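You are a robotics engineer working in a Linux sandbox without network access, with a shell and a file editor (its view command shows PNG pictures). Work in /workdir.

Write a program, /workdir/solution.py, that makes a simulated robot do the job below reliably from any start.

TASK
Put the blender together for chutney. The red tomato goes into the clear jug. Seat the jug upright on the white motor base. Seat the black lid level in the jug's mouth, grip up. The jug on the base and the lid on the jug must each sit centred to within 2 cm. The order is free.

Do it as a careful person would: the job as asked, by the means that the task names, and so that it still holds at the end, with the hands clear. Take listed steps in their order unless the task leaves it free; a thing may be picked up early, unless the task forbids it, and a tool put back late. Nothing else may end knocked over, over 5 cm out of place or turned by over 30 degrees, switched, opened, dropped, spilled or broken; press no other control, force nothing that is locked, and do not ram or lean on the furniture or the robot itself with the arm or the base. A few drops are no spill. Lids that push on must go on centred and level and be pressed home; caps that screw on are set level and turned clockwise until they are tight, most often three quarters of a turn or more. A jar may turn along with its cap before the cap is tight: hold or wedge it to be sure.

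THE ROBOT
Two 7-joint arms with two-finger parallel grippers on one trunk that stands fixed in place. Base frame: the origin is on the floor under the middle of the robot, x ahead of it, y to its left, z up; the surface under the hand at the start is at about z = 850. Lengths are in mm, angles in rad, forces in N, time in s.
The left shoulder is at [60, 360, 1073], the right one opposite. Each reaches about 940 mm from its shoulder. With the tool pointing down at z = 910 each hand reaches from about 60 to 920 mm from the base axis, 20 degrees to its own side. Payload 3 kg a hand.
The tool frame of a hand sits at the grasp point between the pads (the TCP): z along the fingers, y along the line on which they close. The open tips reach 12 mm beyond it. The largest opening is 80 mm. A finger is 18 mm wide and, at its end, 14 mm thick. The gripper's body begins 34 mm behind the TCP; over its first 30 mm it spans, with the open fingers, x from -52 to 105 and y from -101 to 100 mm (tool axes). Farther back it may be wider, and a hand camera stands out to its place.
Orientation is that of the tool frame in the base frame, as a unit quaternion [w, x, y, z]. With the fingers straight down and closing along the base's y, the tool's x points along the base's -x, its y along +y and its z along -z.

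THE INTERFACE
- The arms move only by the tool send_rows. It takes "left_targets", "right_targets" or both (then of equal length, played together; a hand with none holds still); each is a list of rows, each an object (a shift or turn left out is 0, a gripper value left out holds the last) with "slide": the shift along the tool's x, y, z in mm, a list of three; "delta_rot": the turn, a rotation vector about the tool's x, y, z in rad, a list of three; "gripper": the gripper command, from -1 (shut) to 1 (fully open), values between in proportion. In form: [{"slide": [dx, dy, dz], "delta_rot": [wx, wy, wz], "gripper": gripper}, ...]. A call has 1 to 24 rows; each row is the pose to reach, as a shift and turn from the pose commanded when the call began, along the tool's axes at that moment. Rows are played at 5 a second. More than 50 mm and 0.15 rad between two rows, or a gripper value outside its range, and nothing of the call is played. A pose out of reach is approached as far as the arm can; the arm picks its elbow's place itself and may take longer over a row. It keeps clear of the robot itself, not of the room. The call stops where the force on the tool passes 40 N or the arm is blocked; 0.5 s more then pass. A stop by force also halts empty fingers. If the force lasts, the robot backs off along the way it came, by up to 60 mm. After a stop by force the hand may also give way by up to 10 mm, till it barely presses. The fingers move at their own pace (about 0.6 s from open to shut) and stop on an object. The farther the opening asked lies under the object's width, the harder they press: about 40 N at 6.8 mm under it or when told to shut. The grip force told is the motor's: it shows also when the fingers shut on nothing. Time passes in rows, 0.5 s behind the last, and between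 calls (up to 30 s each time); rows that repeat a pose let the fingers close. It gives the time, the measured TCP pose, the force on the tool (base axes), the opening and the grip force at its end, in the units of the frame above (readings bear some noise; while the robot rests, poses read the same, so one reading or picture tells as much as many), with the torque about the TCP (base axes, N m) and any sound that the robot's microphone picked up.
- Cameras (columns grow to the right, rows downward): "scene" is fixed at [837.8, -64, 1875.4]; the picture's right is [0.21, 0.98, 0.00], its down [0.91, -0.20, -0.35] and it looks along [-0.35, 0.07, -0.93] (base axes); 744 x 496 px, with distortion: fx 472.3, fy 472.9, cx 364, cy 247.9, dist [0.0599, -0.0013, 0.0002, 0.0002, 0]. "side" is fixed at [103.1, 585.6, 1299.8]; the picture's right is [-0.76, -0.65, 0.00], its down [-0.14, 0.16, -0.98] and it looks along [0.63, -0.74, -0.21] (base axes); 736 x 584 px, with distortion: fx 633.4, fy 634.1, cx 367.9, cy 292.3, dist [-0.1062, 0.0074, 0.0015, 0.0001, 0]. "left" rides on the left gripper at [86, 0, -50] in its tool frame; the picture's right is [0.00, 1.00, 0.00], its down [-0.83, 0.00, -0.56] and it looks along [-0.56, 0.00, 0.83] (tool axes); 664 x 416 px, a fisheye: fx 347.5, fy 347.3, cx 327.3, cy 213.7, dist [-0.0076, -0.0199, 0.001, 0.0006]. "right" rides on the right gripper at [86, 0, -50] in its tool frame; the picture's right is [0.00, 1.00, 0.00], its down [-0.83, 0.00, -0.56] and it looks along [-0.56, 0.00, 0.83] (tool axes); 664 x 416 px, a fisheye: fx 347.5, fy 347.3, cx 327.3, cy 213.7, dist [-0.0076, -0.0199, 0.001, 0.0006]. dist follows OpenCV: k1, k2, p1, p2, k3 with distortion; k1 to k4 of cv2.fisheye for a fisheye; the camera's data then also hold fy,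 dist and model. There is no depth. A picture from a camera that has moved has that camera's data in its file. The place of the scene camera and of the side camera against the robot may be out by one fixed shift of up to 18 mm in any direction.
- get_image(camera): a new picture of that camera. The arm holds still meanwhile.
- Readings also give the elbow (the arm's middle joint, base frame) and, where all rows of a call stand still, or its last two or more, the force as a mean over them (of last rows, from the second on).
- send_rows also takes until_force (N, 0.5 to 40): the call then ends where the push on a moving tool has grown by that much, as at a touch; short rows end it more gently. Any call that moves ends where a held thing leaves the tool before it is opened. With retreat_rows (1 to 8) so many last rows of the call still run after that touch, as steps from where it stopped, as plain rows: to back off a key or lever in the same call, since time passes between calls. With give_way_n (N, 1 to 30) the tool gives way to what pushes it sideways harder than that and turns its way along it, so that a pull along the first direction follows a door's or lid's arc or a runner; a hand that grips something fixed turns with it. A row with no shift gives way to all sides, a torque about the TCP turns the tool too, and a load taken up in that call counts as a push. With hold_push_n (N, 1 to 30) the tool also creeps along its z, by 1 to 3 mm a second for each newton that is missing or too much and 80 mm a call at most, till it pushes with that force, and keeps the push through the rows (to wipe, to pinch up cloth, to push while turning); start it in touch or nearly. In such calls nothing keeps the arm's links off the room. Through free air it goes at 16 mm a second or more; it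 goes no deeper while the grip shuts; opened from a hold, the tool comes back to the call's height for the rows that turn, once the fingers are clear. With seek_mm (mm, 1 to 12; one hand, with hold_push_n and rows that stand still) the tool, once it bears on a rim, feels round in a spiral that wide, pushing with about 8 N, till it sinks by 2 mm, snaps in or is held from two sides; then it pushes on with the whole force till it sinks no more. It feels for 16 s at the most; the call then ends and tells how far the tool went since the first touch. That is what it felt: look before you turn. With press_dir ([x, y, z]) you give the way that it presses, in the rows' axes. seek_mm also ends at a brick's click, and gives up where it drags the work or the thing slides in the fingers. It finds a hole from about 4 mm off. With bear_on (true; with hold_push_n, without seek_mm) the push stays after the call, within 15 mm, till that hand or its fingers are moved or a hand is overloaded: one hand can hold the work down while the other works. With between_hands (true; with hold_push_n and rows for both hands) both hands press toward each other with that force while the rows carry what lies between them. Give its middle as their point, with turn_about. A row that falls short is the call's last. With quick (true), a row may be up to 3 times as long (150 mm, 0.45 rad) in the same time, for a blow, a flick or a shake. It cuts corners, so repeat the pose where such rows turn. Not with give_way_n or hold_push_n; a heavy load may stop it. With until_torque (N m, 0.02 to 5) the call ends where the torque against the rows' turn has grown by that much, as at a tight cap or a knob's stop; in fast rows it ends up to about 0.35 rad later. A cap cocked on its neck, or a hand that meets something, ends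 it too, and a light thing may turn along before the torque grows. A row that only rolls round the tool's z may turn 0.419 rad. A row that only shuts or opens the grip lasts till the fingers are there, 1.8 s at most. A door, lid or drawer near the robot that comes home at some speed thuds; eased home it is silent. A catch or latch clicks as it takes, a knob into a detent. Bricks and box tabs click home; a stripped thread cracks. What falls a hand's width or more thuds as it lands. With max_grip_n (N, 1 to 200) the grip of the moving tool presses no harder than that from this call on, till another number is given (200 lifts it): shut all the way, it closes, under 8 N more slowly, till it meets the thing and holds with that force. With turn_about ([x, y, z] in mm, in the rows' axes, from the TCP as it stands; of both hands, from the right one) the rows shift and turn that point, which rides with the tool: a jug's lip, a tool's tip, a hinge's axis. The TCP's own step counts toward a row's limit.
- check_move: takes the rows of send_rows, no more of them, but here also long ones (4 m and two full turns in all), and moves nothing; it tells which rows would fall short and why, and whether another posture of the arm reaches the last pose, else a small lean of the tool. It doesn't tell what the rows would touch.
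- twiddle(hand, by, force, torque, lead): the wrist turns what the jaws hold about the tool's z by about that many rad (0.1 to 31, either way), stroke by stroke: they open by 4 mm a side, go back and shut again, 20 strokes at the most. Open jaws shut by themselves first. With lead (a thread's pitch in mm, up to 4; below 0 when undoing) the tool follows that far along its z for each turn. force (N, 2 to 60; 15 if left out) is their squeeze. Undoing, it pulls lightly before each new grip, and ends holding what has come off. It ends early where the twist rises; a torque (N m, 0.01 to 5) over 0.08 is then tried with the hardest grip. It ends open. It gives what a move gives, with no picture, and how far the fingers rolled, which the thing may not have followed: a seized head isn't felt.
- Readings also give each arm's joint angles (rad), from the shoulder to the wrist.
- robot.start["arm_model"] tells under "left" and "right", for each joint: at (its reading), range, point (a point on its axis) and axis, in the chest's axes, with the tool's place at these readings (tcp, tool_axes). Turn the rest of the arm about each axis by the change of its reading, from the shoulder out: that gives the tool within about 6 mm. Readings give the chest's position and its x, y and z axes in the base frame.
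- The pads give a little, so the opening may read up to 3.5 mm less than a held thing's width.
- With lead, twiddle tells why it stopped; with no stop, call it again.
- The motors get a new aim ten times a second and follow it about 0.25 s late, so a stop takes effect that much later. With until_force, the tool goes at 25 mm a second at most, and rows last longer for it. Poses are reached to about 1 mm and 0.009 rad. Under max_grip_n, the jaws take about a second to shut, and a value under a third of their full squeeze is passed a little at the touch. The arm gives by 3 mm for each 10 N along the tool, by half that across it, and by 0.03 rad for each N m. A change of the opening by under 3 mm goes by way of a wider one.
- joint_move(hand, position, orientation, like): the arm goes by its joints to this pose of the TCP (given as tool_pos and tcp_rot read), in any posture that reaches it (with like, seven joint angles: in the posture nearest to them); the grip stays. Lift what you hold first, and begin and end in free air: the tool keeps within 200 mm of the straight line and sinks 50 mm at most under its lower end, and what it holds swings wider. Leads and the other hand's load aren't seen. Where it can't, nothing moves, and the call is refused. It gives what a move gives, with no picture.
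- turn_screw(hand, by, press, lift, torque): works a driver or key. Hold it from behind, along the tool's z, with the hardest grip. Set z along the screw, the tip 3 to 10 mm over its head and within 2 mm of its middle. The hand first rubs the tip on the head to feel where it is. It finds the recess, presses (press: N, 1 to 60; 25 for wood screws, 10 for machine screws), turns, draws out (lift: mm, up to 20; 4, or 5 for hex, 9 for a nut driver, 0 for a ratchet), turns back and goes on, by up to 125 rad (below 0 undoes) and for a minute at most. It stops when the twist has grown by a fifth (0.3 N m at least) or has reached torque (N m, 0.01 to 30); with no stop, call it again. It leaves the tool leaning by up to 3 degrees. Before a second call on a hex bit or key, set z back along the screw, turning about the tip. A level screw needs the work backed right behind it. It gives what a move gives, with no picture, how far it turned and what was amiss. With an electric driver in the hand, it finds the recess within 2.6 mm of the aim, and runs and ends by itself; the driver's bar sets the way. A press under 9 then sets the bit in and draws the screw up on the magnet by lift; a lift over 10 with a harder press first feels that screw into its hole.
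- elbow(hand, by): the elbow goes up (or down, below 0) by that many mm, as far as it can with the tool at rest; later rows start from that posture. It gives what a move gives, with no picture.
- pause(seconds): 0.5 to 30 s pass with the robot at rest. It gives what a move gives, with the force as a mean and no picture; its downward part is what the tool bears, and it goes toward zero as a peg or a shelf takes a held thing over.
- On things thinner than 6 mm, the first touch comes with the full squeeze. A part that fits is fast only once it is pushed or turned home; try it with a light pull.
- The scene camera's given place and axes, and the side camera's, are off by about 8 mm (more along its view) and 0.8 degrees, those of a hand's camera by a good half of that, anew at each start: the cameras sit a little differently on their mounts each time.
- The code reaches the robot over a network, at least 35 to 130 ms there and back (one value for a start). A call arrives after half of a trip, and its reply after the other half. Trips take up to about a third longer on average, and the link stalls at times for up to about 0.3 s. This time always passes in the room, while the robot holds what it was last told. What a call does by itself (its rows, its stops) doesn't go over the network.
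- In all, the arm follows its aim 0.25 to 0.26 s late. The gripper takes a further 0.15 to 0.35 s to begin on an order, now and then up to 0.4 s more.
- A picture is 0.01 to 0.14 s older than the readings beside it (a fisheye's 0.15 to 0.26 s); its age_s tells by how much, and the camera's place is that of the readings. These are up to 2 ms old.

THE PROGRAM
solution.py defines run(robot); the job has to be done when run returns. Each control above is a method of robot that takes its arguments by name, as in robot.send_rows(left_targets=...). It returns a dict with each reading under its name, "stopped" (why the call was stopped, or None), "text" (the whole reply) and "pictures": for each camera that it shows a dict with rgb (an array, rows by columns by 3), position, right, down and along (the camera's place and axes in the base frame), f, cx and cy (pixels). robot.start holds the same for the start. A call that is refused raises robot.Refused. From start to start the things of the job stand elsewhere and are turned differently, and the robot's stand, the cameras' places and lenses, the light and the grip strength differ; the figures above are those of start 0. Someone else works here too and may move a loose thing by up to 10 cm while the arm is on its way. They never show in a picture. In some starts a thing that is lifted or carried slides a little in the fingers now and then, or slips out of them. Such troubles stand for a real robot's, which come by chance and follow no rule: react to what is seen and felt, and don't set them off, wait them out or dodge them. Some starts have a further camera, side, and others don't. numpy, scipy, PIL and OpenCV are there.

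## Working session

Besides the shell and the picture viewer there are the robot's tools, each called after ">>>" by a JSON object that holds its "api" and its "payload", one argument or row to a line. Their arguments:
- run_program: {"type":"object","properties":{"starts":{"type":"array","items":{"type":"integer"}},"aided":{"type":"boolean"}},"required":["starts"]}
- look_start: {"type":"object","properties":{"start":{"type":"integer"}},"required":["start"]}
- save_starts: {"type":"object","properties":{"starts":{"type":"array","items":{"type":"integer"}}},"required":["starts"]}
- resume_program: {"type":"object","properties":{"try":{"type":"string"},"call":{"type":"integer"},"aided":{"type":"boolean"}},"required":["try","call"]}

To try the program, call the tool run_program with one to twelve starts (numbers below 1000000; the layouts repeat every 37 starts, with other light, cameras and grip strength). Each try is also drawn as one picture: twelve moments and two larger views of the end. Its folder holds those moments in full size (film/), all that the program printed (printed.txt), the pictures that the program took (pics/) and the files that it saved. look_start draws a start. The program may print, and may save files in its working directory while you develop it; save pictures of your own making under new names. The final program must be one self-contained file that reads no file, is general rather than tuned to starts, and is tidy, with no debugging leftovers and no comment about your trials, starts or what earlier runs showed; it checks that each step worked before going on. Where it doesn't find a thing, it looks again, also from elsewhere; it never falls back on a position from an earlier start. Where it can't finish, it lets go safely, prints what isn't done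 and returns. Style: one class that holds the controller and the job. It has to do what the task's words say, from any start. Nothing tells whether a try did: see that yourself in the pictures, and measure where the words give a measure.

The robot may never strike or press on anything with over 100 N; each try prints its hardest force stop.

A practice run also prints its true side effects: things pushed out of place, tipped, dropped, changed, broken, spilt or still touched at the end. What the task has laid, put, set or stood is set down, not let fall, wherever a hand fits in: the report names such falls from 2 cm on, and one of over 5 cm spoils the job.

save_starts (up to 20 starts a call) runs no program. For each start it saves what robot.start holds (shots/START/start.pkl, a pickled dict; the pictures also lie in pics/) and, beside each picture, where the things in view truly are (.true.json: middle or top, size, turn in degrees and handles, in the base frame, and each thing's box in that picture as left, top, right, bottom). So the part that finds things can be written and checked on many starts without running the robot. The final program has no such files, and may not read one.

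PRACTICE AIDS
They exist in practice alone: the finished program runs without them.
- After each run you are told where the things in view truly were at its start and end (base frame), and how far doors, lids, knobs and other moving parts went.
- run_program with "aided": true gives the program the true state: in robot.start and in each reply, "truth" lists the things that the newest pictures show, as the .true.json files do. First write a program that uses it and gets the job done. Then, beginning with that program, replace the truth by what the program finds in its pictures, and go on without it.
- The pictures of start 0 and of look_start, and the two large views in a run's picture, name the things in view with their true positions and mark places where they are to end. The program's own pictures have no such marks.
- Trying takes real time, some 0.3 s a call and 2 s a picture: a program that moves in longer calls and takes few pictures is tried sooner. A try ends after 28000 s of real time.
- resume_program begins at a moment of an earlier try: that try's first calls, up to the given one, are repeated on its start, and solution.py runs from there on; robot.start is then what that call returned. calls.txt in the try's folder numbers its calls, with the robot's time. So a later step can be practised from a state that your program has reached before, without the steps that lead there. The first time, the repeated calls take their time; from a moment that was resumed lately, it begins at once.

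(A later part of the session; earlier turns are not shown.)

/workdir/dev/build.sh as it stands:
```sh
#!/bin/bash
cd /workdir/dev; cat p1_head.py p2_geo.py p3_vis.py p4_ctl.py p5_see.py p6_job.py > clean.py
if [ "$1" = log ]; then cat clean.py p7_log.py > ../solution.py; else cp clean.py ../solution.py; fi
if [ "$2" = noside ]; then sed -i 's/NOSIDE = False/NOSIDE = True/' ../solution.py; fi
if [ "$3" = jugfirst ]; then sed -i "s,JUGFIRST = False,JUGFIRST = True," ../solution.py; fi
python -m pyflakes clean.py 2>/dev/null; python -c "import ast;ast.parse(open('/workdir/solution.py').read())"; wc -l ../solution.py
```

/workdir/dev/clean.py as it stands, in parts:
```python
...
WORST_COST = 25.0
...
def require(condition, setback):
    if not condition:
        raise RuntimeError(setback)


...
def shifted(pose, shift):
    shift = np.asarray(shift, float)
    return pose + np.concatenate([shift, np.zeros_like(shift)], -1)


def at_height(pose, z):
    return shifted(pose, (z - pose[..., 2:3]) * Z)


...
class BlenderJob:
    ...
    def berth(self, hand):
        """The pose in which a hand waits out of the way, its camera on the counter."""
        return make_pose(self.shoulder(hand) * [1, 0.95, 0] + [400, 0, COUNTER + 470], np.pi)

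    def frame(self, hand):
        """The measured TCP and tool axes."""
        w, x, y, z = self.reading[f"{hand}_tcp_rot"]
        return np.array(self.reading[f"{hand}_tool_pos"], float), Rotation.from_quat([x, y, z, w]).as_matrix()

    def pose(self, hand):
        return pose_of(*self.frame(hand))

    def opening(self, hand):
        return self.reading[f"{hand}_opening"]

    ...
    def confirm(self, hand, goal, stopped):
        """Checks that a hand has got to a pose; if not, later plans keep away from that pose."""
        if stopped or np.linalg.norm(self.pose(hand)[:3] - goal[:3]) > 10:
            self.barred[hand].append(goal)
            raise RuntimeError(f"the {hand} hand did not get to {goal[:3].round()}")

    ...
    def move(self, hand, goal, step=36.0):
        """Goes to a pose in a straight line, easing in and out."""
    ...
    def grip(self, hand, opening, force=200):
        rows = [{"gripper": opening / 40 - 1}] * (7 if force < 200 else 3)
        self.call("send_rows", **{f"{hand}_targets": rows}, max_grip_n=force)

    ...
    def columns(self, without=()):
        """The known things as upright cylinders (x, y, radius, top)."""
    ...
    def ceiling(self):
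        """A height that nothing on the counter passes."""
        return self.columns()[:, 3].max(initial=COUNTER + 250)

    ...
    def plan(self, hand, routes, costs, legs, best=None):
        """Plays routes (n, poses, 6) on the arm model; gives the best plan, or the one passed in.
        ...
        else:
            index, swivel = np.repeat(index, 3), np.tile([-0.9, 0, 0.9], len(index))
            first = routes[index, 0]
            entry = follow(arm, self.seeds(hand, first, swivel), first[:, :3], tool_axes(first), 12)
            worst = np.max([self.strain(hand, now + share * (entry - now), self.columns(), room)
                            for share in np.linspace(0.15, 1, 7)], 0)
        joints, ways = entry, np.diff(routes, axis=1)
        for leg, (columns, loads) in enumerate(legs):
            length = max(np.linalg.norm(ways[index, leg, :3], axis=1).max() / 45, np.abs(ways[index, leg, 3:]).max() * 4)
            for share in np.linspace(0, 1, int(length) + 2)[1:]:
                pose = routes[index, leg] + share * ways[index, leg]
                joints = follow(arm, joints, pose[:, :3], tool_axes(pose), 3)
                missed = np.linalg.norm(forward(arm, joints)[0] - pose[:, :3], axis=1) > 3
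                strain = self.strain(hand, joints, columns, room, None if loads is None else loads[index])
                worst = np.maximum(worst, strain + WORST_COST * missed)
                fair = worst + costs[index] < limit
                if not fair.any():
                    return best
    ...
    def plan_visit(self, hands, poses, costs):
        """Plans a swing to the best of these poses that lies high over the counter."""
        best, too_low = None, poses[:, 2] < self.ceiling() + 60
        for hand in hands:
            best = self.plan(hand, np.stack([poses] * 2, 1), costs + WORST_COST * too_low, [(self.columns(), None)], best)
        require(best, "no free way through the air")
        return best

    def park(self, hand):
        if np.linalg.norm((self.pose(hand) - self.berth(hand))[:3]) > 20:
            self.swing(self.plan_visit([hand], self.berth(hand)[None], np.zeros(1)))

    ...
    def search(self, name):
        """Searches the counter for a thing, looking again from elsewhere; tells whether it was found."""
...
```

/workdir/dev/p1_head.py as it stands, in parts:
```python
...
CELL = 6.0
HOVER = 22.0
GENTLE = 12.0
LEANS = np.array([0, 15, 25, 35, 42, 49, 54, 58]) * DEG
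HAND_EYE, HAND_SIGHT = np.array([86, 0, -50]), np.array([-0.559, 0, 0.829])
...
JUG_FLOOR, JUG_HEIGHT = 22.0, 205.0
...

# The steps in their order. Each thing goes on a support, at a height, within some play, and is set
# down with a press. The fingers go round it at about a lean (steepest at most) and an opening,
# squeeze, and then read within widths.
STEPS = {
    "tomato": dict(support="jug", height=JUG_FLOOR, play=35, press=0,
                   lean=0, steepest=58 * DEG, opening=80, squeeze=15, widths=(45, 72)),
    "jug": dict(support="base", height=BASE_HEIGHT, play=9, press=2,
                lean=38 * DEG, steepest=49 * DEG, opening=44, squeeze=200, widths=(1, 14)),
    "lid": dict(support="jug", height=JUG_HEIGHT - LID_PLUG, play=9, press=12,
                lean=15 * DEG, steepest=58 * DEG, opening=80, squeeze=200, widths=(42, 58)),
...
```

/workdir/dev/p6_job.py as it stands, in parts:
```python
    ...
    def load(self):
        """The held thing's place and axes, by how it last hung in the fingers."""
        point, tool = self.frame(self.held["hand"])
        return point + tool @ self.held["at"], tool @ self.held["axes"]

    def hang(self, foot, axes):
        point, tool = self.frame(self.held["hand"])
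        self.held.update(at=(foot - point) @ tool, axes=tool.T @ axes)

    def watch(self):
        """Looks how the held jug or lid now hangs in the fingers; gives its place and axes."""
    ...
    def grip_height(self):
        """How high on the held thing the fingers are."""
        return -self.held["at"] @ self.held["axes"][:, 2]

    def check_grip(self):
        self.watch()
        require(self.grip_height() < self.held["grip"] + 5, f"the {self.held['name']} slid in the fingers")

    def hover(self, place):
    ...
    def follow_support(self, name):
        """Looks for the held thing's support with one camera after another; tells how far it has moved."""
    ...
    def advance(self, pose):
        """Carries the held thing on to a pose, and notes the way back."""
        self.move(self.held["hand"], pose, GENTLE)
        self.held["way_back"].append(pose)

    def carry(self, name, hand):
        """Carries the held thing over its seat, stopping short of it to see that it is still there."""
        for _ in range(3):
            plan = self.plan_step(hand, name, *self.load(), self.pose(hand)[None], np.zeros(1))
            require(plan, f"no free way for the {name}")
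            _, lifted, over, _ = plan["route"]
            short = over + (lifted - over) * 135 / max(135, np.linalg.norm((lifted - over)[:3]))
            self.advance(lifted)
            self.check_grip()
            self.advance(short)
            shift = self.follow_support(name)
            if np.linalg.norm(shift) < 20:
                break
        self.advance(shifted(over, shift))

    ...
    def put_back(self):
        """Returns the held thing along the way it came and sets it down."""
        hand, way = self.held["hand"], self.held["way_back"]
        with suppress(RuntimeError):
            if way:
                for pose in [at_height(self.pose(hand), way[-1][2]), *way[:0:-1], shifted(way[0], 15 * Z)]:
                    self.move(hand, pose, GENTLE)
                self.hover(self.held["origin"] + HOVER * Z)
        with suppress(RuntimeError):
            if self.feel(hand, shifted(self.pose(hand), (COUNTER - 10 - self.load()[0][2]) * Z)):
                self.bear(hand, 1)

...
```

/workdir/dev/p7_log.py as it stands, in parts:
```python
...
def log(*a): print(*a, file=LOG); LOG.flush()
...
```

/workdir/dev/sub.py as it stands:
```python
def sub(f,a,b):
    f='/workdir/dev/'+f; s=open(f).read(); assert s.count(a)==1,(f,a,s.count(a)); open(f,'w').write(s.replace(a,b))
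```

```bash
cd /workdir/runs; grep -A45 -m1 "PLAN lid" 027_start218/log.txt | grep -v "track \(base\|jug\)" | cut -c1-190; echo; grep -B8 -A3 "did not get" 027_start215/log.txt | cut -c1-250; echo; grep -B6 -A2 "slipped\|slid" 027_start216/log.txt 027_start221/log.txt -h | cut -c1-190
```

```text
PLAN lid right cost 0.6 [345.  35.   0.] -> [345.  35.   0.] 0.5s
    #79 joint r t153 [ 557.1 -191.4 1304.3] [-15.   35.1   0.2] F[0.1, -0.2, -0.5] op80.2  
    #80 pic 23 right
  track lid right True m1.00 [ 579.2 -197.   850. ] tilt[0. 0.]
    #81 send_ r t155 [ 579.5 -197.4 1271.6] [-14.9  35.    0.1] F[-0.3, -0.6, 0.1] op80.2  
    #82 send_ r t158 [ 577.1 -197.5  928.3] [-15.   34.7  -0.1] F[-0.4, 0.2, 0.1] op80.2  
    #83 pic 24 right
  track lid right False m0.12 
SETBACK the lid is no longer where it was
    #84 send_ r t163 [ 576.4 -197.3 1237.2] [-15.   34.7  -0.1] F[-0.5, -0.3, 0.2] op80.2  
    #85 send_ r t165 [ 577.2 -197.3 1285.6] [-15.   34.7  -0.1] F[-0.1, 0.0, -0.1] op80.2  
    #86 joint r t167 [ 535.2 -172.  1307.6] [-30.3  35.2  -0.1] F[0.9, 0.4, -0.3] op80.2  
    #87 pic 25 right
  track lid right False m0.05 
    #88 joint r t169 [ 578.8 -146.  1307.4] [-90.2  35.    0.2] F[0.5, 0.2, 0.1] op80.2  
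    #89 pic 26 right
  track lid right False m0.04 
  find lid 2 views (array([ 640., -160.,  850.]), True) 0.3s [ 637.7 -158.7  850. ] tilt[0. 0.]
PLAN lid right cost 0.7 [345.  35.   0.] -> [345.  35.   0.] 0.3s
    #90 joint r t172 [ 615.3 -152.7 1304.7] [-14.8  34.9  -0. ] F[0.4, 0.4, -0.9] op80.2  
    #91 pic 27 right
  track lid right True m1.00 [ 637.7 -158.   850. ] tilt[0. 0.]
    #92 send_ r t174 [ 638.2 -157.8 1271.5] [-14.9  35.1   0.2] F[-0.6, 0.3, 0.2] op80.2  
    #93 send_ r t178 [ 637.5 -158.2  927.7] [-15.3  35.3  -0.2] F[-0.6, -0.9, 0.2] op80.2  
    #94 pic 28 right
  track lid right True m1.00 [ 637.9 -157.7  850. ] tilt[0. 0.]
    #95 send_ r t180 [ 637.7 -159.4  927.9] [-15.2  34.6   0. ] F[0.1, -0.4, 0.5] op80.2  
    #96 send_F r t183 [ 637.7 -156.5  890.3] [-14.8  35.1  -0. ] F[-0.7, 0.8, 1.1] op80.2 stopped in row 15 (right hand): the force on the tool changed by as much as was asked; the 
    #97 send_ r t185 [ 637.5 -156.7  891.3] [-14.9  35.1  -0.1] F[-0.1, -0.3, 0.1] op80.2  
    #98 pic 29 right
  track lid right True m1.00 [ 637.9 -157.6  850. ] tilt[0. 0.]
    #99 send_ r t188 [ 637.5 -156.6  891.3] [-14.9  35.1   0. ] F[0.1, -0.4, 0.1] op51.1  
    #100 send_ r t190 [ 637.8 -156.7  921. ] [-14.9  35.1   0. ] F[-0.2, 0.6, -1.0] op51.1  
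    #101 pic 30 right
  watch m1.00 (stay 1.00) [ 638.1 -156.8  880.1] tilt[0.1 0. ]
    #102 pic 31 right
  watch m1.00 (stay 1.00) [ 638.1 -156.8  880.1] tilt[0.3 0. ]
    #103 send_ r t195 [ 638.2 -156.8 1096.9] [-14.9  35.1   0. ] F[0.6, 0.4, -0.5] op51.1  
    #104 send_ r t199 [ 638.7 -155.7 1272.6] [-15.   35.1  -0.1] F[-0.3, 0.2, -1.1] op49.8  
    #105 pic 32 right
  watch m0.97 (stay 0.97) [ 637.3 -155.1 1228.3] tilt[ 0.4 -0. ]
    #106 send_ r t203 [ 727.3 -204.3 1275.2] [-14.9  35.1   0. ] F[-0.1, 0.4, -0.7] op0.0 stopped in row 14 (right hand): the held thing left the tool; the commanded pose is now th thud
SETBACK the lid slipped out of the fingers
    #107 send_ r t205 [ 727.3 -204.2 1275.1] [-14.9  35.1   0. ] F[-0.6, -0.4, -0.3] op35.7  thud, thud
    #108 send_ r t207 [ 727.3 -204.2 1275.1] [-14.9  35.1   0. ] F[-0.2, -0.6, 0.0] op79.9  
    #109 joint r t208 [ 586.4 -157.2 1308.1] [ 0.1 35.3  0.1] F[0.3, 0.1, 0.5] op79.9  

    #115 send_ r t211 [ 798.9 -258.8 1233.6] [-30.   26.1   0.4] F[2.0, 0.1, 3.9] op50.4  
    #116 pause r t213 [ 798.8 -258.8 1233.6] [-30.   26.1   0.4] F[0.7, -0.2, 4.0] op50.4  
    #117 send_ r t214 [ 800.1 -259.  1233.5] [-30.   26.    0.4] F[-0.3, 0.5, 2.4] op50.4  
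    #118 pause r t216 [ 800.1 -259.  1233.5] [-30.   25.9   0.4] F[0.7, -0.1, 2.5] op50.4  
    #119 send_ r t217 [ 799.8 -258.8 1232.8] [-30.   25.9   0.3] F[0.2, 0.2, 1.0] op79.8  
    #120 send_ r t219 [ 800.2 -259.1 1263.1] [-30.   25.9   0.4] F[-0.1, 0.8, 0.6] op79.8  
    #121 send_ r t221 [ 725.3 -268.8 1311.8] [-29.9  25.8   0.1] F[0.3, 1.6, 0.5] op79.8  
    REFUSED joint_move the robot refused: it found no way there; nothing moved {'hand': 'right', 'position': [702.1653310424191, -88.39554081078018, 1339.49939623722], 'orientation': [np.float64(0.3213938048432696), np.float64(0.6634139481689385), np
SETBACK the right hand did not get to [ 702.  -88. 1339.]
    #123 joint r t223 [ 644.2 -258.3 1386.1] [ 0.  65.1 -0.2] F[0.8, -0.1, 0.0] op79.8  
    #124 pic 35 right
  track lid right True m0.97 [ 801.1 -259.3 1192.7] tilt[-0.   0.3]

    #43 pic 12 right
  watch m0.91 (stay 0.91) [670.5  56.2 878.4] tilt[-0.2 -1.2]
    #44 send_ r t94 [ 669.2  115.6 1067.4] [-0.1 34.6 -3.4] F[-0.6, 0.6, -8.3] op3.0  
    #45 pic 13 right
  watch m0.90 (stay 0.90) [669.7  50.  880.1] tilt[ 0.2 -0. ]
    #46 send_ r t96 [ 669.3  114.9 1117.9] [-0.2 34.4 -3.7] F[-0.3, 0.8, -0.5] op0.1 stopped in row 7 (right hand): the held thing left the tool; the commanded pose is now the 
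SETBACK the jug slipped out of the fingers
    #47 send_ r t97 [ 668.8  115.  1117.5] [-0.1 34.4 -3.6] F[0.4, -0.3, -0.7] op36.1  
    #48 send_ r t99 [ 668.6  114.9 1132.6] [-0.1 34.4 -3.6] F[0.3, -0.6, 0.1] op36.1  
--
    #110 pic 35 right
  watch m0.97 (stay 0.97) [ 572.1 -139.4  880.2] tilt[0.1 0. ]
    #111 send_ r t197 [ 571.7 -138.3 1096.5] [-14.7  34.5  -0.1] F[0.3, 0.5, -0.4] op49.1  
    #112 send_ r t202 [ 571.6 -138.1 1272.2] [-14.7  34.5  -0.1] F[0.0, 0.5, -0.5] op49.1  
    #113 pic 36 right
  watch m0.96 (stay 0.08) [ 571.1 -138.6 1222. ] tilt[ 0.6 -0.9]
SETBACK the lid slid in the fingers
    #114 send_ r t204 [ 571.6 -138.3 1273.2] [-14.7  34.5  -0.1] F[0.0, 0.5, -0.6] op49.1  
    #115 send_ r t205 [ 572.5 -139.1 1272.5] [-14.7  34.5  -0.1] F[0.3, 0.4, -0.6] op49.1  
--
    #99 send_F r t200 [ 286.6 -525.1  890.1] [165.1  35.1   0. ] F[-0.3, -0.6, 0.6] op79.4 stopped in row 14 (right hand): the force on the tool changed by as much as was asked; the 
    #100 send_ r t201 [ 286.6 -525.   891.2] [165.1  35.    0. ] F[0.4, 0.5, -0.3] op79.4  
    #101 pic 35 right
  track lid right True m0.87 [ 287.4 -526.5  849.7] tilt[ 0. -0.]
    #102 send_ r t203 [ 287.  -525.3  891.2] [165.1  35.    0. ] F[-0.2, -0.6, -0.2] op51.2  
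    #103 send_ r t206 [ 287.2 -526.2  921.3] [165.1  34.9  -0. ] F[-0.2, 0.1, 0.5] op0.1 stopped in row 9 (right hand): the held thing left the tool; the commanded pose is now the 
SETBACK the lid slipped out of the fingers
    #104 send_ r t208 [ 287.2 -526.1  921.3] [165.1  34.9  -0. ] F[-0.2, 1.3, 0.1] op36.0  
    #105 send_ r t212 [ 287.4 -527.  1237.9] [165.1  34.9  -0. ] F[-0.3, 0.2, 0.5] op36.0  
```

View /workdir/runs/027_start218/film.png

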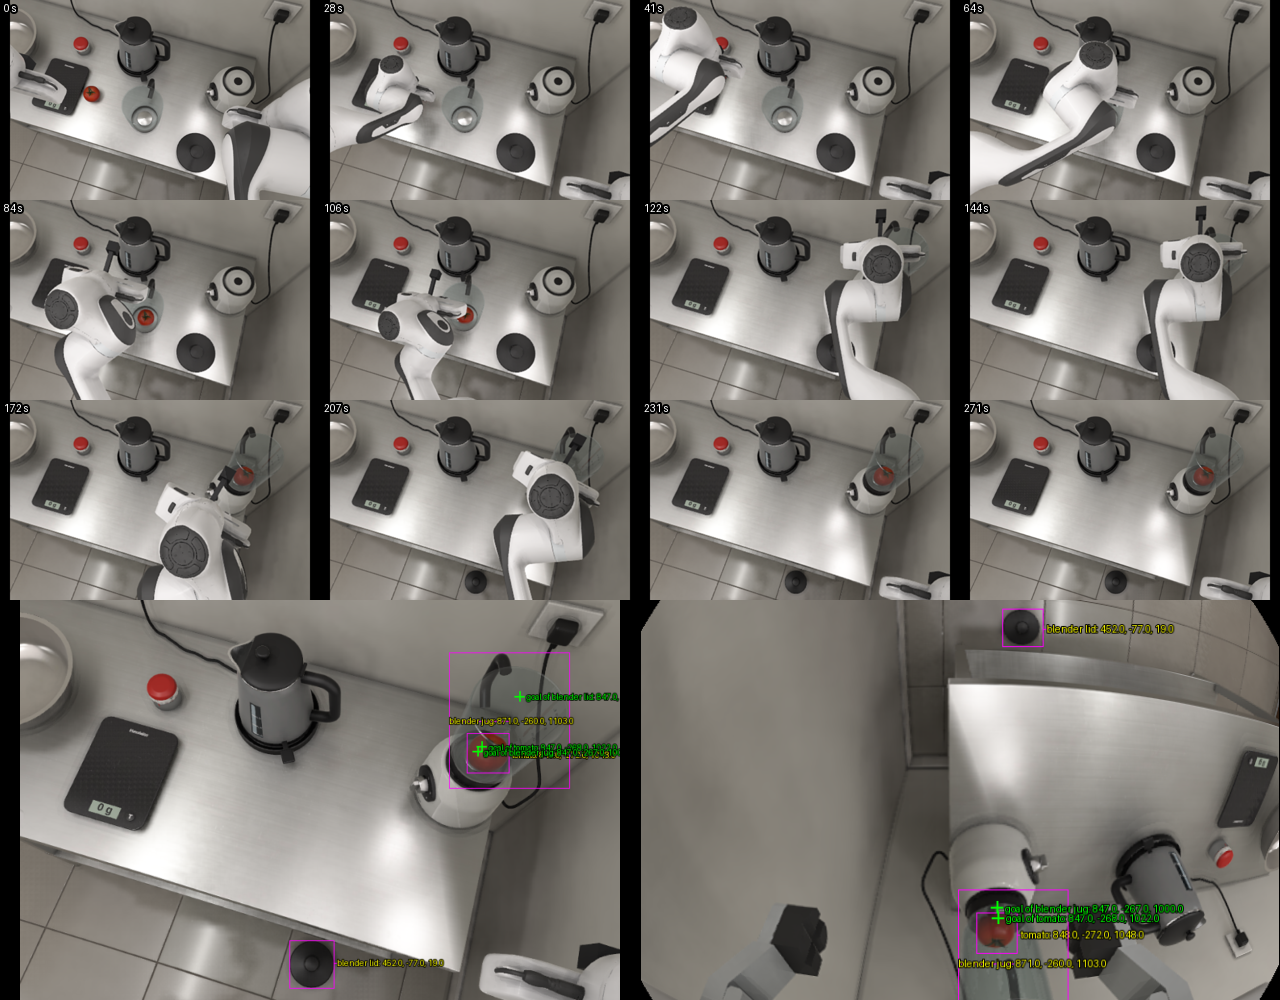

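```bash
cd /workdir/dev; cat > lgp.py <<'EOF'
import glob,re,sys,pickle,numpy as np
from scipy.spatial.transform import Rotation as R
rows=[]
for d in sorted(sum([glob.glob(f'/workdir/runs/{a}*') for a in sys.argv[1:]],[])):
    try: P=pickle.load(open(d+'/pics.pkl','rb')); L=open(d+'/log.txt').read()
    except Exception as e: continue
    parts=L.split('PLAN lid')[1:]
    for part in parts:
        ls=part.split('\n'); lean=float(re.search(r'\[(.*?)\]',ls[0]).group(1).split()[1])
        ops=[]; pic=None; F=None; hang=[]; pos=None
        for l in ls:
            m=re.search(r' pic (\d+)',l)
            if m and not ops: pic=int(m.group(1))
            m2=re.search(r'op([\d.]+)',l)
            if m2 and 'F[' in l:
                pos=np.array([float(v) for v in re.search(r'\[(.*?)\]',l).group(1).split()])
                o=float(m2.group(1))
                if o<60: ops.append(o)
                if ops and (o>60 or o<1): break
            if l.startswith('  watch'): hang.append(pos[2]-float(re.search(r'\[(.*?)\]',l).group(1).split()[2]))
        if not ops: continue
        p=P[pic]; hand=p['cam']; rd=p['read']; w,x,y,z=rd[hand+'_tcp_rot']; A=R.from_quat([x,y,z,w]).as_matrix()
        off=np.array(rd[hand+'_tool_pos'])-p['things']['lid']['at']; yv=A[:,1]; fw=np.cross(yv,[0,0,-1.])*-1
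        F=P[pic+1]['read'][hand+'_grip_force'] if pic+1<len(P) else 0
        ev='SLIP@%.0f'%(pos[2]-850) if ops[-1]<1 else 'slid' if 'slid' in part else ''
        u=[ops[0]]+[b for a,b in zip(ops,ops[1:]) if abs(a-b)>0.25]
        print(f"{d.split('/')[-1]:13s} lean{lean:3.0f} off{off@fw:5.1f}{off@yv:5.1f}{off[2]:5.1f} F{F:3.0f} op{u} hang {hang[0] if hang else 0:.0f}>{max(hang) if hang else 0:.0f} {ev}")
EOF
python lgp.py 018 019 021 022 024 025 027 | sort -k5,5 -t' ' | sort -k2,3
```

```text
024_start7    lean 25 off -0.2 -0.2 40.8 F 22 op[51.1] hang 41>41 
021_start0    lean 35 off  0.7  0.5 41.3 F 40 op[50.2] hang 41>41 
021_start3    lean 35 off  0.6 -0.7 41.5 F 29 op[50.6] hang 41>41 
021_start5    lean 35 off -0.1 -0.1 41.3 F 38 op[50.3] hang 41>42 
018_start27   lean  0 off -0.0  0.9 38.2 F 32 op[51.3] hang 38>38 
022_start27   lean  0 off  0.3  1.0 38.6 F 32 op[51.5] hang 38>38 
024_start27   lean  0 off  0.3 -0.4 38.1 F 32 op[51.5] hang 38>38 
018_start21   lean 15 off  0.1 -1.1 40.3 F 36 op[50.3, 49.8] hang 40>45 
024_start21   lean 15 off -0.1  0.5 40.1 F 35 op[51.0] hang 40>40 
024_start73   lean 15 off -0.5 -0.1 40.1 F 21 op[51.2] hang 40>40 
018_start14   lean 25 off -0.5 -0.2 40.7 F 20 op[51.4] hang 41>41 
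019_start30   lean 25 off  0.5 -1.1 40.8 F  0 op[50.5, 0.0] hang 0>0 SLIP@72
019_start30   lean 25 off -0.5  0.0 41.0 F 27 op[51.4] hang 41>44 
024_start14   lean 25 off -0.2 -0.1 41.0 F 20 op[51.3] hang 42>42 
018_start10   lean 35 off -0.2  0.8 39.9 F 36 op[51.2, 50.5, 50.2] hang 40>42 
018_start10   lean 35 off -0.3 -0.6 41.3 F 36 op[51.3, 0.0] hang 40>40 SLIP@239
018_start16   lean 35 off -0.4  0.2 41.2 F 30 op[50.1, 49.8] hang 41>41 
018_start17   lean 35 off  0.6 -0.7 41.2 F 34 op[51.1, 50.6] hang 41>41 
019_start22   lean 35 off -0.2  0.3 41.2 F 25 op[51.5] hang 40>41 
019_start22   lean 35 off -0.5 -2.3 41.3 F 24 op[50.4, 0.0] hang 41>41 SLIP@199
019_start23   lean 35 off  0.5 -0.7 41.5 F 43 op[50.6] hang 41>42 
019_start24   lean 35 off -0.0 -0.7 41.5 F 39 op[51.1] hang 41>42 
019_start28   lean 35 off  0.4 -0.7 41.2 F 41 op[50.8] hang 41>41 
019_start31   lean 35 off -0.6  0.4 41.2 F 30 op[50.3] hang 41>42 
019_start33   lean 35 off  1.1 -0.1 41.2 F 42 op[50.5, 50.2] hang 41>41 
019_start36   lean 35 off -0.6  0.6 41.2 F 25 op[51.2] hang 41>41 
021_start32   lean 35 off -0.2 -1.0 41.5 F 35 op[50.1, 49.7] hang 41>47 
022_start12   lean 35 off -0.7 -0.5 41.1 F 21 op[50.7] hang 41>41 
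022_start73   lean 35 off -0.0  0.3 41.4 F 21 op[51.3] hang 41>41 
024_start12   lean 35 off -0.8  0.6 40.2 F 21 op[51.1] hang 40>40 
024_start31   lean 35 off  0.2 -0.9 41.2 F 30 op[50.4] hang 41>42 
024_start36   lean 35 off -0.1 -0.5 41.1 F 25 op[51.3] hang 41>41 
018_start11   lean 42 off  0.8  0.1 41.2 F 38 op[49.7, 50.1] hang 41>41 
018_start13   lean 42 off  1.1 -0.6 41.2 F 40 op[50.5] hang 41>41 
019_start25   lean 42 off  0.3 -0.0 41.1 F 29 op[50.2, 49.9] hang 41>45 
019_start25   lean 42 off  1.1 -0.0 41.3 F 29 op[50.2, 0.0] hang 41>41 SLIP@250
019_start26   lean 42 off  0.6 -0.5 41.0 F 30 op[50.7] hang 41>41 
019_start29   lean 42 off  1.2  0.2 41.1 F 37 op[50.7] hang 41>41 
021_start35   lean 42 off  1.5  1.3 40.4 F 22 op[50.8, 50.5] hang 40>41 
024_start35   lean 42 off  0.7 -1.1 41.0 F 22 op[51.2, 50.8] hang 41>42 
021_start20   lean 49 off  0.8 -0.7 40.7 F 35 op[50.4, 50.0] hang 41>41 
021_start27   lean 49 off  1.2  0.4 40.8 F 32 op[50.8] hang 41>41 
024_start18   lean 54 off  2.5 -0.9 41.5 F 39 op[51.2] hang 41>41 
024_start19   lean 54 off  1.4  0.5 41.1 F 20 op[51.4] hang 41>42 
018_start19   lean 55 off  2.5  0.3 43.1 F 20 op[49.9] hang 43>43 
021_start15   lean 55 off  2.1  0.0 42.5 F 32 op[50.7] hang 42>42 
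021_start15   lean 55 off  2.1 -0.2 42.4 F 32 op[50.1] hang 42>43 
021_start15   lean 55 off  2.1 -0.3 42.2 F 32 op[50.9, 50.4] hang 42>42 
021_start15   lean 55 off  2.4 -0.2 42.4 F 32 op[50.5] hang 42>42 
021_start15   lean 55 off  2.6 -0.6 42.6 F 32 op[50.8] hang 43>43 
021_start15   lean 55 off  2.6 -0.9 43.0 F 32 op[50.3] hang 43>43 
021_start15   lean 55 off  2.8 -0.1 42.7 F 32 op[50.1] hang 42>42 
021_start15   lean 55 off  2.8 -0.2 42.8 F 32 op[50.2] hang 42>43 
021_start15   lean 55 off  2.9  0.3 41.9 F 32 op[50.0] hang 42>42 
021_start15   lean 55 off  3.0  0.2 42.1 F 32 op[50.0] hang 42>42 
022_start15   lean 58 off  2.2  0.4 46.0 F 32 op[51.1, 50.8, 50.3] hang 46>47 
024_start15   lean 58 off  2.8 -0.1 45.9 F 31 op[49.9, 49.6] hang 46>49 
027_start212  lean  0 off -0.0 -1.3 38.6 F 34 op[50.9, 51.3] hang 38>38 
025_start206  lean 15 off  0.1 -0.4 40.1 F 39 op[50.6] hang 40>40 
027_start215  lean 25 off -0.1 -1.6 41.1 F 33 op[50.5] hang 41>41 
025_start201  lean 35 off -0.9 -0.3 41.2 F 42 op[50.9] hang 41>41 
025_start202  lean 35 off -0.5  0.1 41.4 F 27 op[50.8] hang 42>42 
025_start207  lean 35 off -0.2  0.2 40.0 F 42 op[50.3, 49.8] hang 40>40 
025_start208  lean 35 off -0.6  0.8 41.4 F 23 op[50.6] hang 42>42 
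025_start209  lean 35 off -0.6 -0.6 41.5 F 31 op[51.1] hang 42>46 
027_start213  lean 35 off  0.2 -0.1 41.3 F 39 op[50.4] hang 41>41 
027_start216  lean 35 off  0.4 -0.3 41.4 F 37 op[49.7] hang 41>41 
027_start216  lean 35 off -0.0  0.4 40.2 F 38 op[50.3, 49.1, 0.0] hang 40>50 SLIP@386
027_start217  lean 35 off -0.1 -0.1 41.4 F 39 op[50.8] hang 41>42 
027_start218  lean 35 off  0.7 -0.8 41.3 F 20 op[51.1, 49.8, 0.0] hang 41>44 SLIP@425
027_start221  lean 35 off  0.5  1.1 41.3 F 41 op[51.2] hang 41>41 
027_start221  lean 35 off -1.2  1.3 41.5 F  0 op[51.2, 0.1] hang 0>0 SLIP@71
027_start222  lean 35 off  0.2 -0.9 41.2 F 27 op[51.1, 50.8] hang 41>42 
025_start211  lean 42 off  1.0 -0.4 41.4 F 21 op[50.8, 50.0] hang 42>42 
027_start214  lean 42 off -0.1  0.9 41.0 F 27 op[51.0] hang 41>42 
027_start220  lean 42 off  0.2  0.4 41.3 F 27 op[50.7] hang 41>41 
025_start205  lean 49 off  0.9 -0.3 41.0 F  0 op[50.3, 51.4, 0.2] hang 66>66 SLIP@71
025_start205  lean 49 off  1.2 -0.7 40.9 F 34 op[49.9] hang 40>41 
025_start205  lean 49 off  1.2 -1.0 40.9 F 34 op[49.7, 0.1] hang 41>41 SLIP@124
025_start210  lean 49 off  0.8 -0.8 41.2 F 43 op[50.1, 49.7] hang 41>41 
027_start223  lean 49 off  1.0  0.1 40.8 F 22 op[50.9, 51.2] hang 41>41 
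025_start203  lean 54 off  3.0 -0.0 41.2 F 36 op[51.1] hang 41>41 
025_start204  lean 54 off  2.0 -0.0 41.2 F 42 op[51.0] hang 41>42 
025_start200  lean 58 off  2.3  0.5 46.2 F 26 op[49.9] hang 45>46 
```

```bash
cd /workdir/dev; cat > gh.py <<'EOF'
import glob,sys,pickle,numpy as np
for name in ('jug','lid'):
  out=[]
  for d in sorted(sum([glob.glob(f'/workdir/runs/{a}*') for a in sys.argv[1:]],[])):
    P=pickle.load(open(d+'/pics.pkl','rb')); seq=[]
    for p in P+[{'held':None}]:
        h=p['held']
        if h and h['name']==name: seq.append((-h['at']@h['axes'][:,2], p['read'][h['hand']+'_tool_pos'][2]))
        elif seq:
            g=np.array([s[0] for s in seq])-seq[0][0]; out.append(round(float(g.max()),1)); seq=[]
  print(name,sorted(out))
EOF
python gh.py 024 025 027
```

```text
jug [0.0, 0.0, 0.0, 0.0, 0.0, 0.1, 0.1, 0.2, 0.2, 0.3, 0.3, 0.3, 0.3, 0.3, 0.3, 0.4, 0.4, 0.4, 0.4, 0.5, 0.5, 0.5, 0.6, 0.6, 0.6, 0.7, 0.7, 0.7, 0.9, 0.9, 1.0, 1.1, 1.2, 1.4, 1.4, 5.7, 15.4]
lid [0.0, 0.0, 0.0, 0.0, 0.0, 0.0, 0.0, 0.0, 0.0, 0.0, 0.0, 0.0, 0.0, 0.0, 0.0, 0.1, 0.1, 0.1, 0.2, 0.2, 0.2, 0.2, 0.2, 0.2, 0.3, 0.3, 0.3, 0.3, 0.3, 0.4, 0.4, 0.5, 0.5, 0.5, 0.6, 0.8, 3.4, 5.1]
```

```bash
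cd /workdir/dev; cat > ed.py <<'EOF'
from sub import sub
sub('p1_head.py','''# The steps in their order. Each thing goes on a support, at a height, within some play, and is set
# down with a press. The fingers go round it at about a lean (steepest at most) and an opening,
# squeeze, and then read within widths.''','''# The steps in their order. Each thing is carried at a pace (mm a row), goes on a support, at a
# height, within some play, and is set down with a press. The fingers go round it at about a lean
# (steepest at most) and an opening, squeeze, and then read within widths.''')
sub('p1_head.py','dict(support="jug", height=JUG_FLOOR','dict(pace=25, support="jug", height=JUG_FLOOR')
sub('p1_head.py','dict(support="base"','dict(pace=GENTLE, support="base"')
sub('p1_head.py','dict(support="jug", height=JUG_HEIGHT','dict(pace=25, support="jug", height=JUG_HEIGHT')
sub('p1_head.py','HOVER = 22.0\n','HOVER = 22.0\nSTANDOFF = 180.0\n')
sub('p6_job.py','''        self.watch()
        require(self.grip_height() < self.held["grip"] + 5, f"the {self.held['name']} slid in the fingers")
''','''        """Looks whether the held thing has slid down in the fingers; each new try may slide a little more."""
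        name = self.held["name"]
        self.watch()
        slide = self.grip_height() - self.held["grip"]
        require(slide < 1.5 + len(self.tried[name]), f"the {name} slid in the fingers")
''')
sub('p6_job.py','''        self.move(self.held["hand"], pose, GENTLE)
''','''        self.move(self.held["hand"], pose, STEPS[self.held["name"]]["pace"])
''')
sub('p6_job.py','''            short = over + (lifted - over) * 135 / max(135, np.linalg.norm((lifted - over)[:3]))
            self.advance(lifted)
            self.check_grip()
            self.advance(short)
            shift = self.follow_support(name)
''','''            self.advance(lifted)
            self.advance(over + (lifted - over) * STANDOFF / max(STANDOFF, np.linalg.norm((lifted - over)[:3])))
            shift = self.follow_support(name)
            self.check_grip()
''')
sub('p6_job.py','''stopping short of it to see that it is still there.''','''stopping short of it to check the seat and the grip.''')
sub('p6_job.py','''                for pose in [at_height(self.pose(hand), way[-1][2]), *way[:0:-1], shifted(way[0], 15 * Z)]:
                    self.move(hand, pose, GENTLE)
''','''                for pose in [at_height(self.pose(hand), way[-1][2]), *way[-2:0:-1], shifted(way[0], 15 * Z)]:
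                    self.move(hand, pose, STEPS[self.held["name"]]["pace"])
''')
EOF
python ed.py; sed -n '/def put_back/,/the job/p' p6_job.py
```

```text
    def put_back(self):
        """Returns the held thing along the way it came and sets it down."""
        hand, way = self.held["hand"], self.held["way_back"]
        with suppress(RuntimeError):
            if way:
                for pose in [at_height(self.pose(hand), way[-1][2]), *way[-2:0:-1], shifted(way[0], 15 * Z)]:
                    self.move(hand, pose, STEPS[self.held["name"]]["pace"])
                self.hover(self.held["origin"] + HOVER * Z)
        with suppress(RuntimeError):
            if self.feel(hand, shifted(self.pose(hand), (COUNTER - 10 - self.load()[0][2]) * Z)):
                self.bear(hand, 1)

    # ------------------------------------------------------------ the job
```

```bash
cd /workdir/dev; cat > ed.py <<'EOF'
from sub import sub
sub('p6_job.py','''*way[-2:0:-1], shifted(way[0], 15 * Z)]:
                    self.move(hand, pose, STEPS[self.held["name"]]["pace"])
''','''*way[:0:-1], shifted(way[0], 15 * Z)]:
                    if self.distance(hand, pose) > 3:
                        self.move(hand, pose, STEPS[self.held["name"]]["pace"])
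''')
sub('p4_ctl.py','''    def opening(self, hand):''','''    def distance(self, hand, pose):
        return np.linalg.norm(self.frame(hand)[0] - pose[:3])

    def opening(self, hand):''')
sub('p4_ctl.py','''np.linalg.norm(self.pose(hand)[:3] - goal[:3]) > 10''','''self.distance(hand, goal) > 10''')
sub('p4_ctl.py','''np.linalg.norm((self.pose(hand) - self.berth(hand))[:3]) > 20''','''self.distance(hand, self.berth(hand)) > 20''')
sub('p4_ctl.py','''            length = max(np.linalg.norm(ways[index, leg, :3], axis=1).max() / 45, np.abs(ways[index, leg, 3:]).max() * 4)
''','''            way = ways[index, leg]
            length = max(np.linalg.norm(way[:, :3], axis=1).max() / 45, np.abs(way[:, 3:]).max() * 4)
''')
sub('p4_ctl.py','''        best, too_low = None, poses[:, 2] < self.ceiling() + 60
        for hand in hands:
            best = self.plan(hand, np.stack([poses] * 2, 1), costs + WORST_COST * too_low, [(self.columns(), None)], best)
''','''        best, costs = None, costs + WORST_COST * (poses[:, 2] < self.ceiling() + 60)
        for hand in hands:
            best = self.plan(hand, np.stack([poses] * 2, 1), costs, [(self.columns(), None)], best)
''')
EOF
python ed.py; ./build.sh log; awk 'length>120{print FILENAME": "FNR": "length}' clean.py
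```

```text
1238 ../solution.py
```

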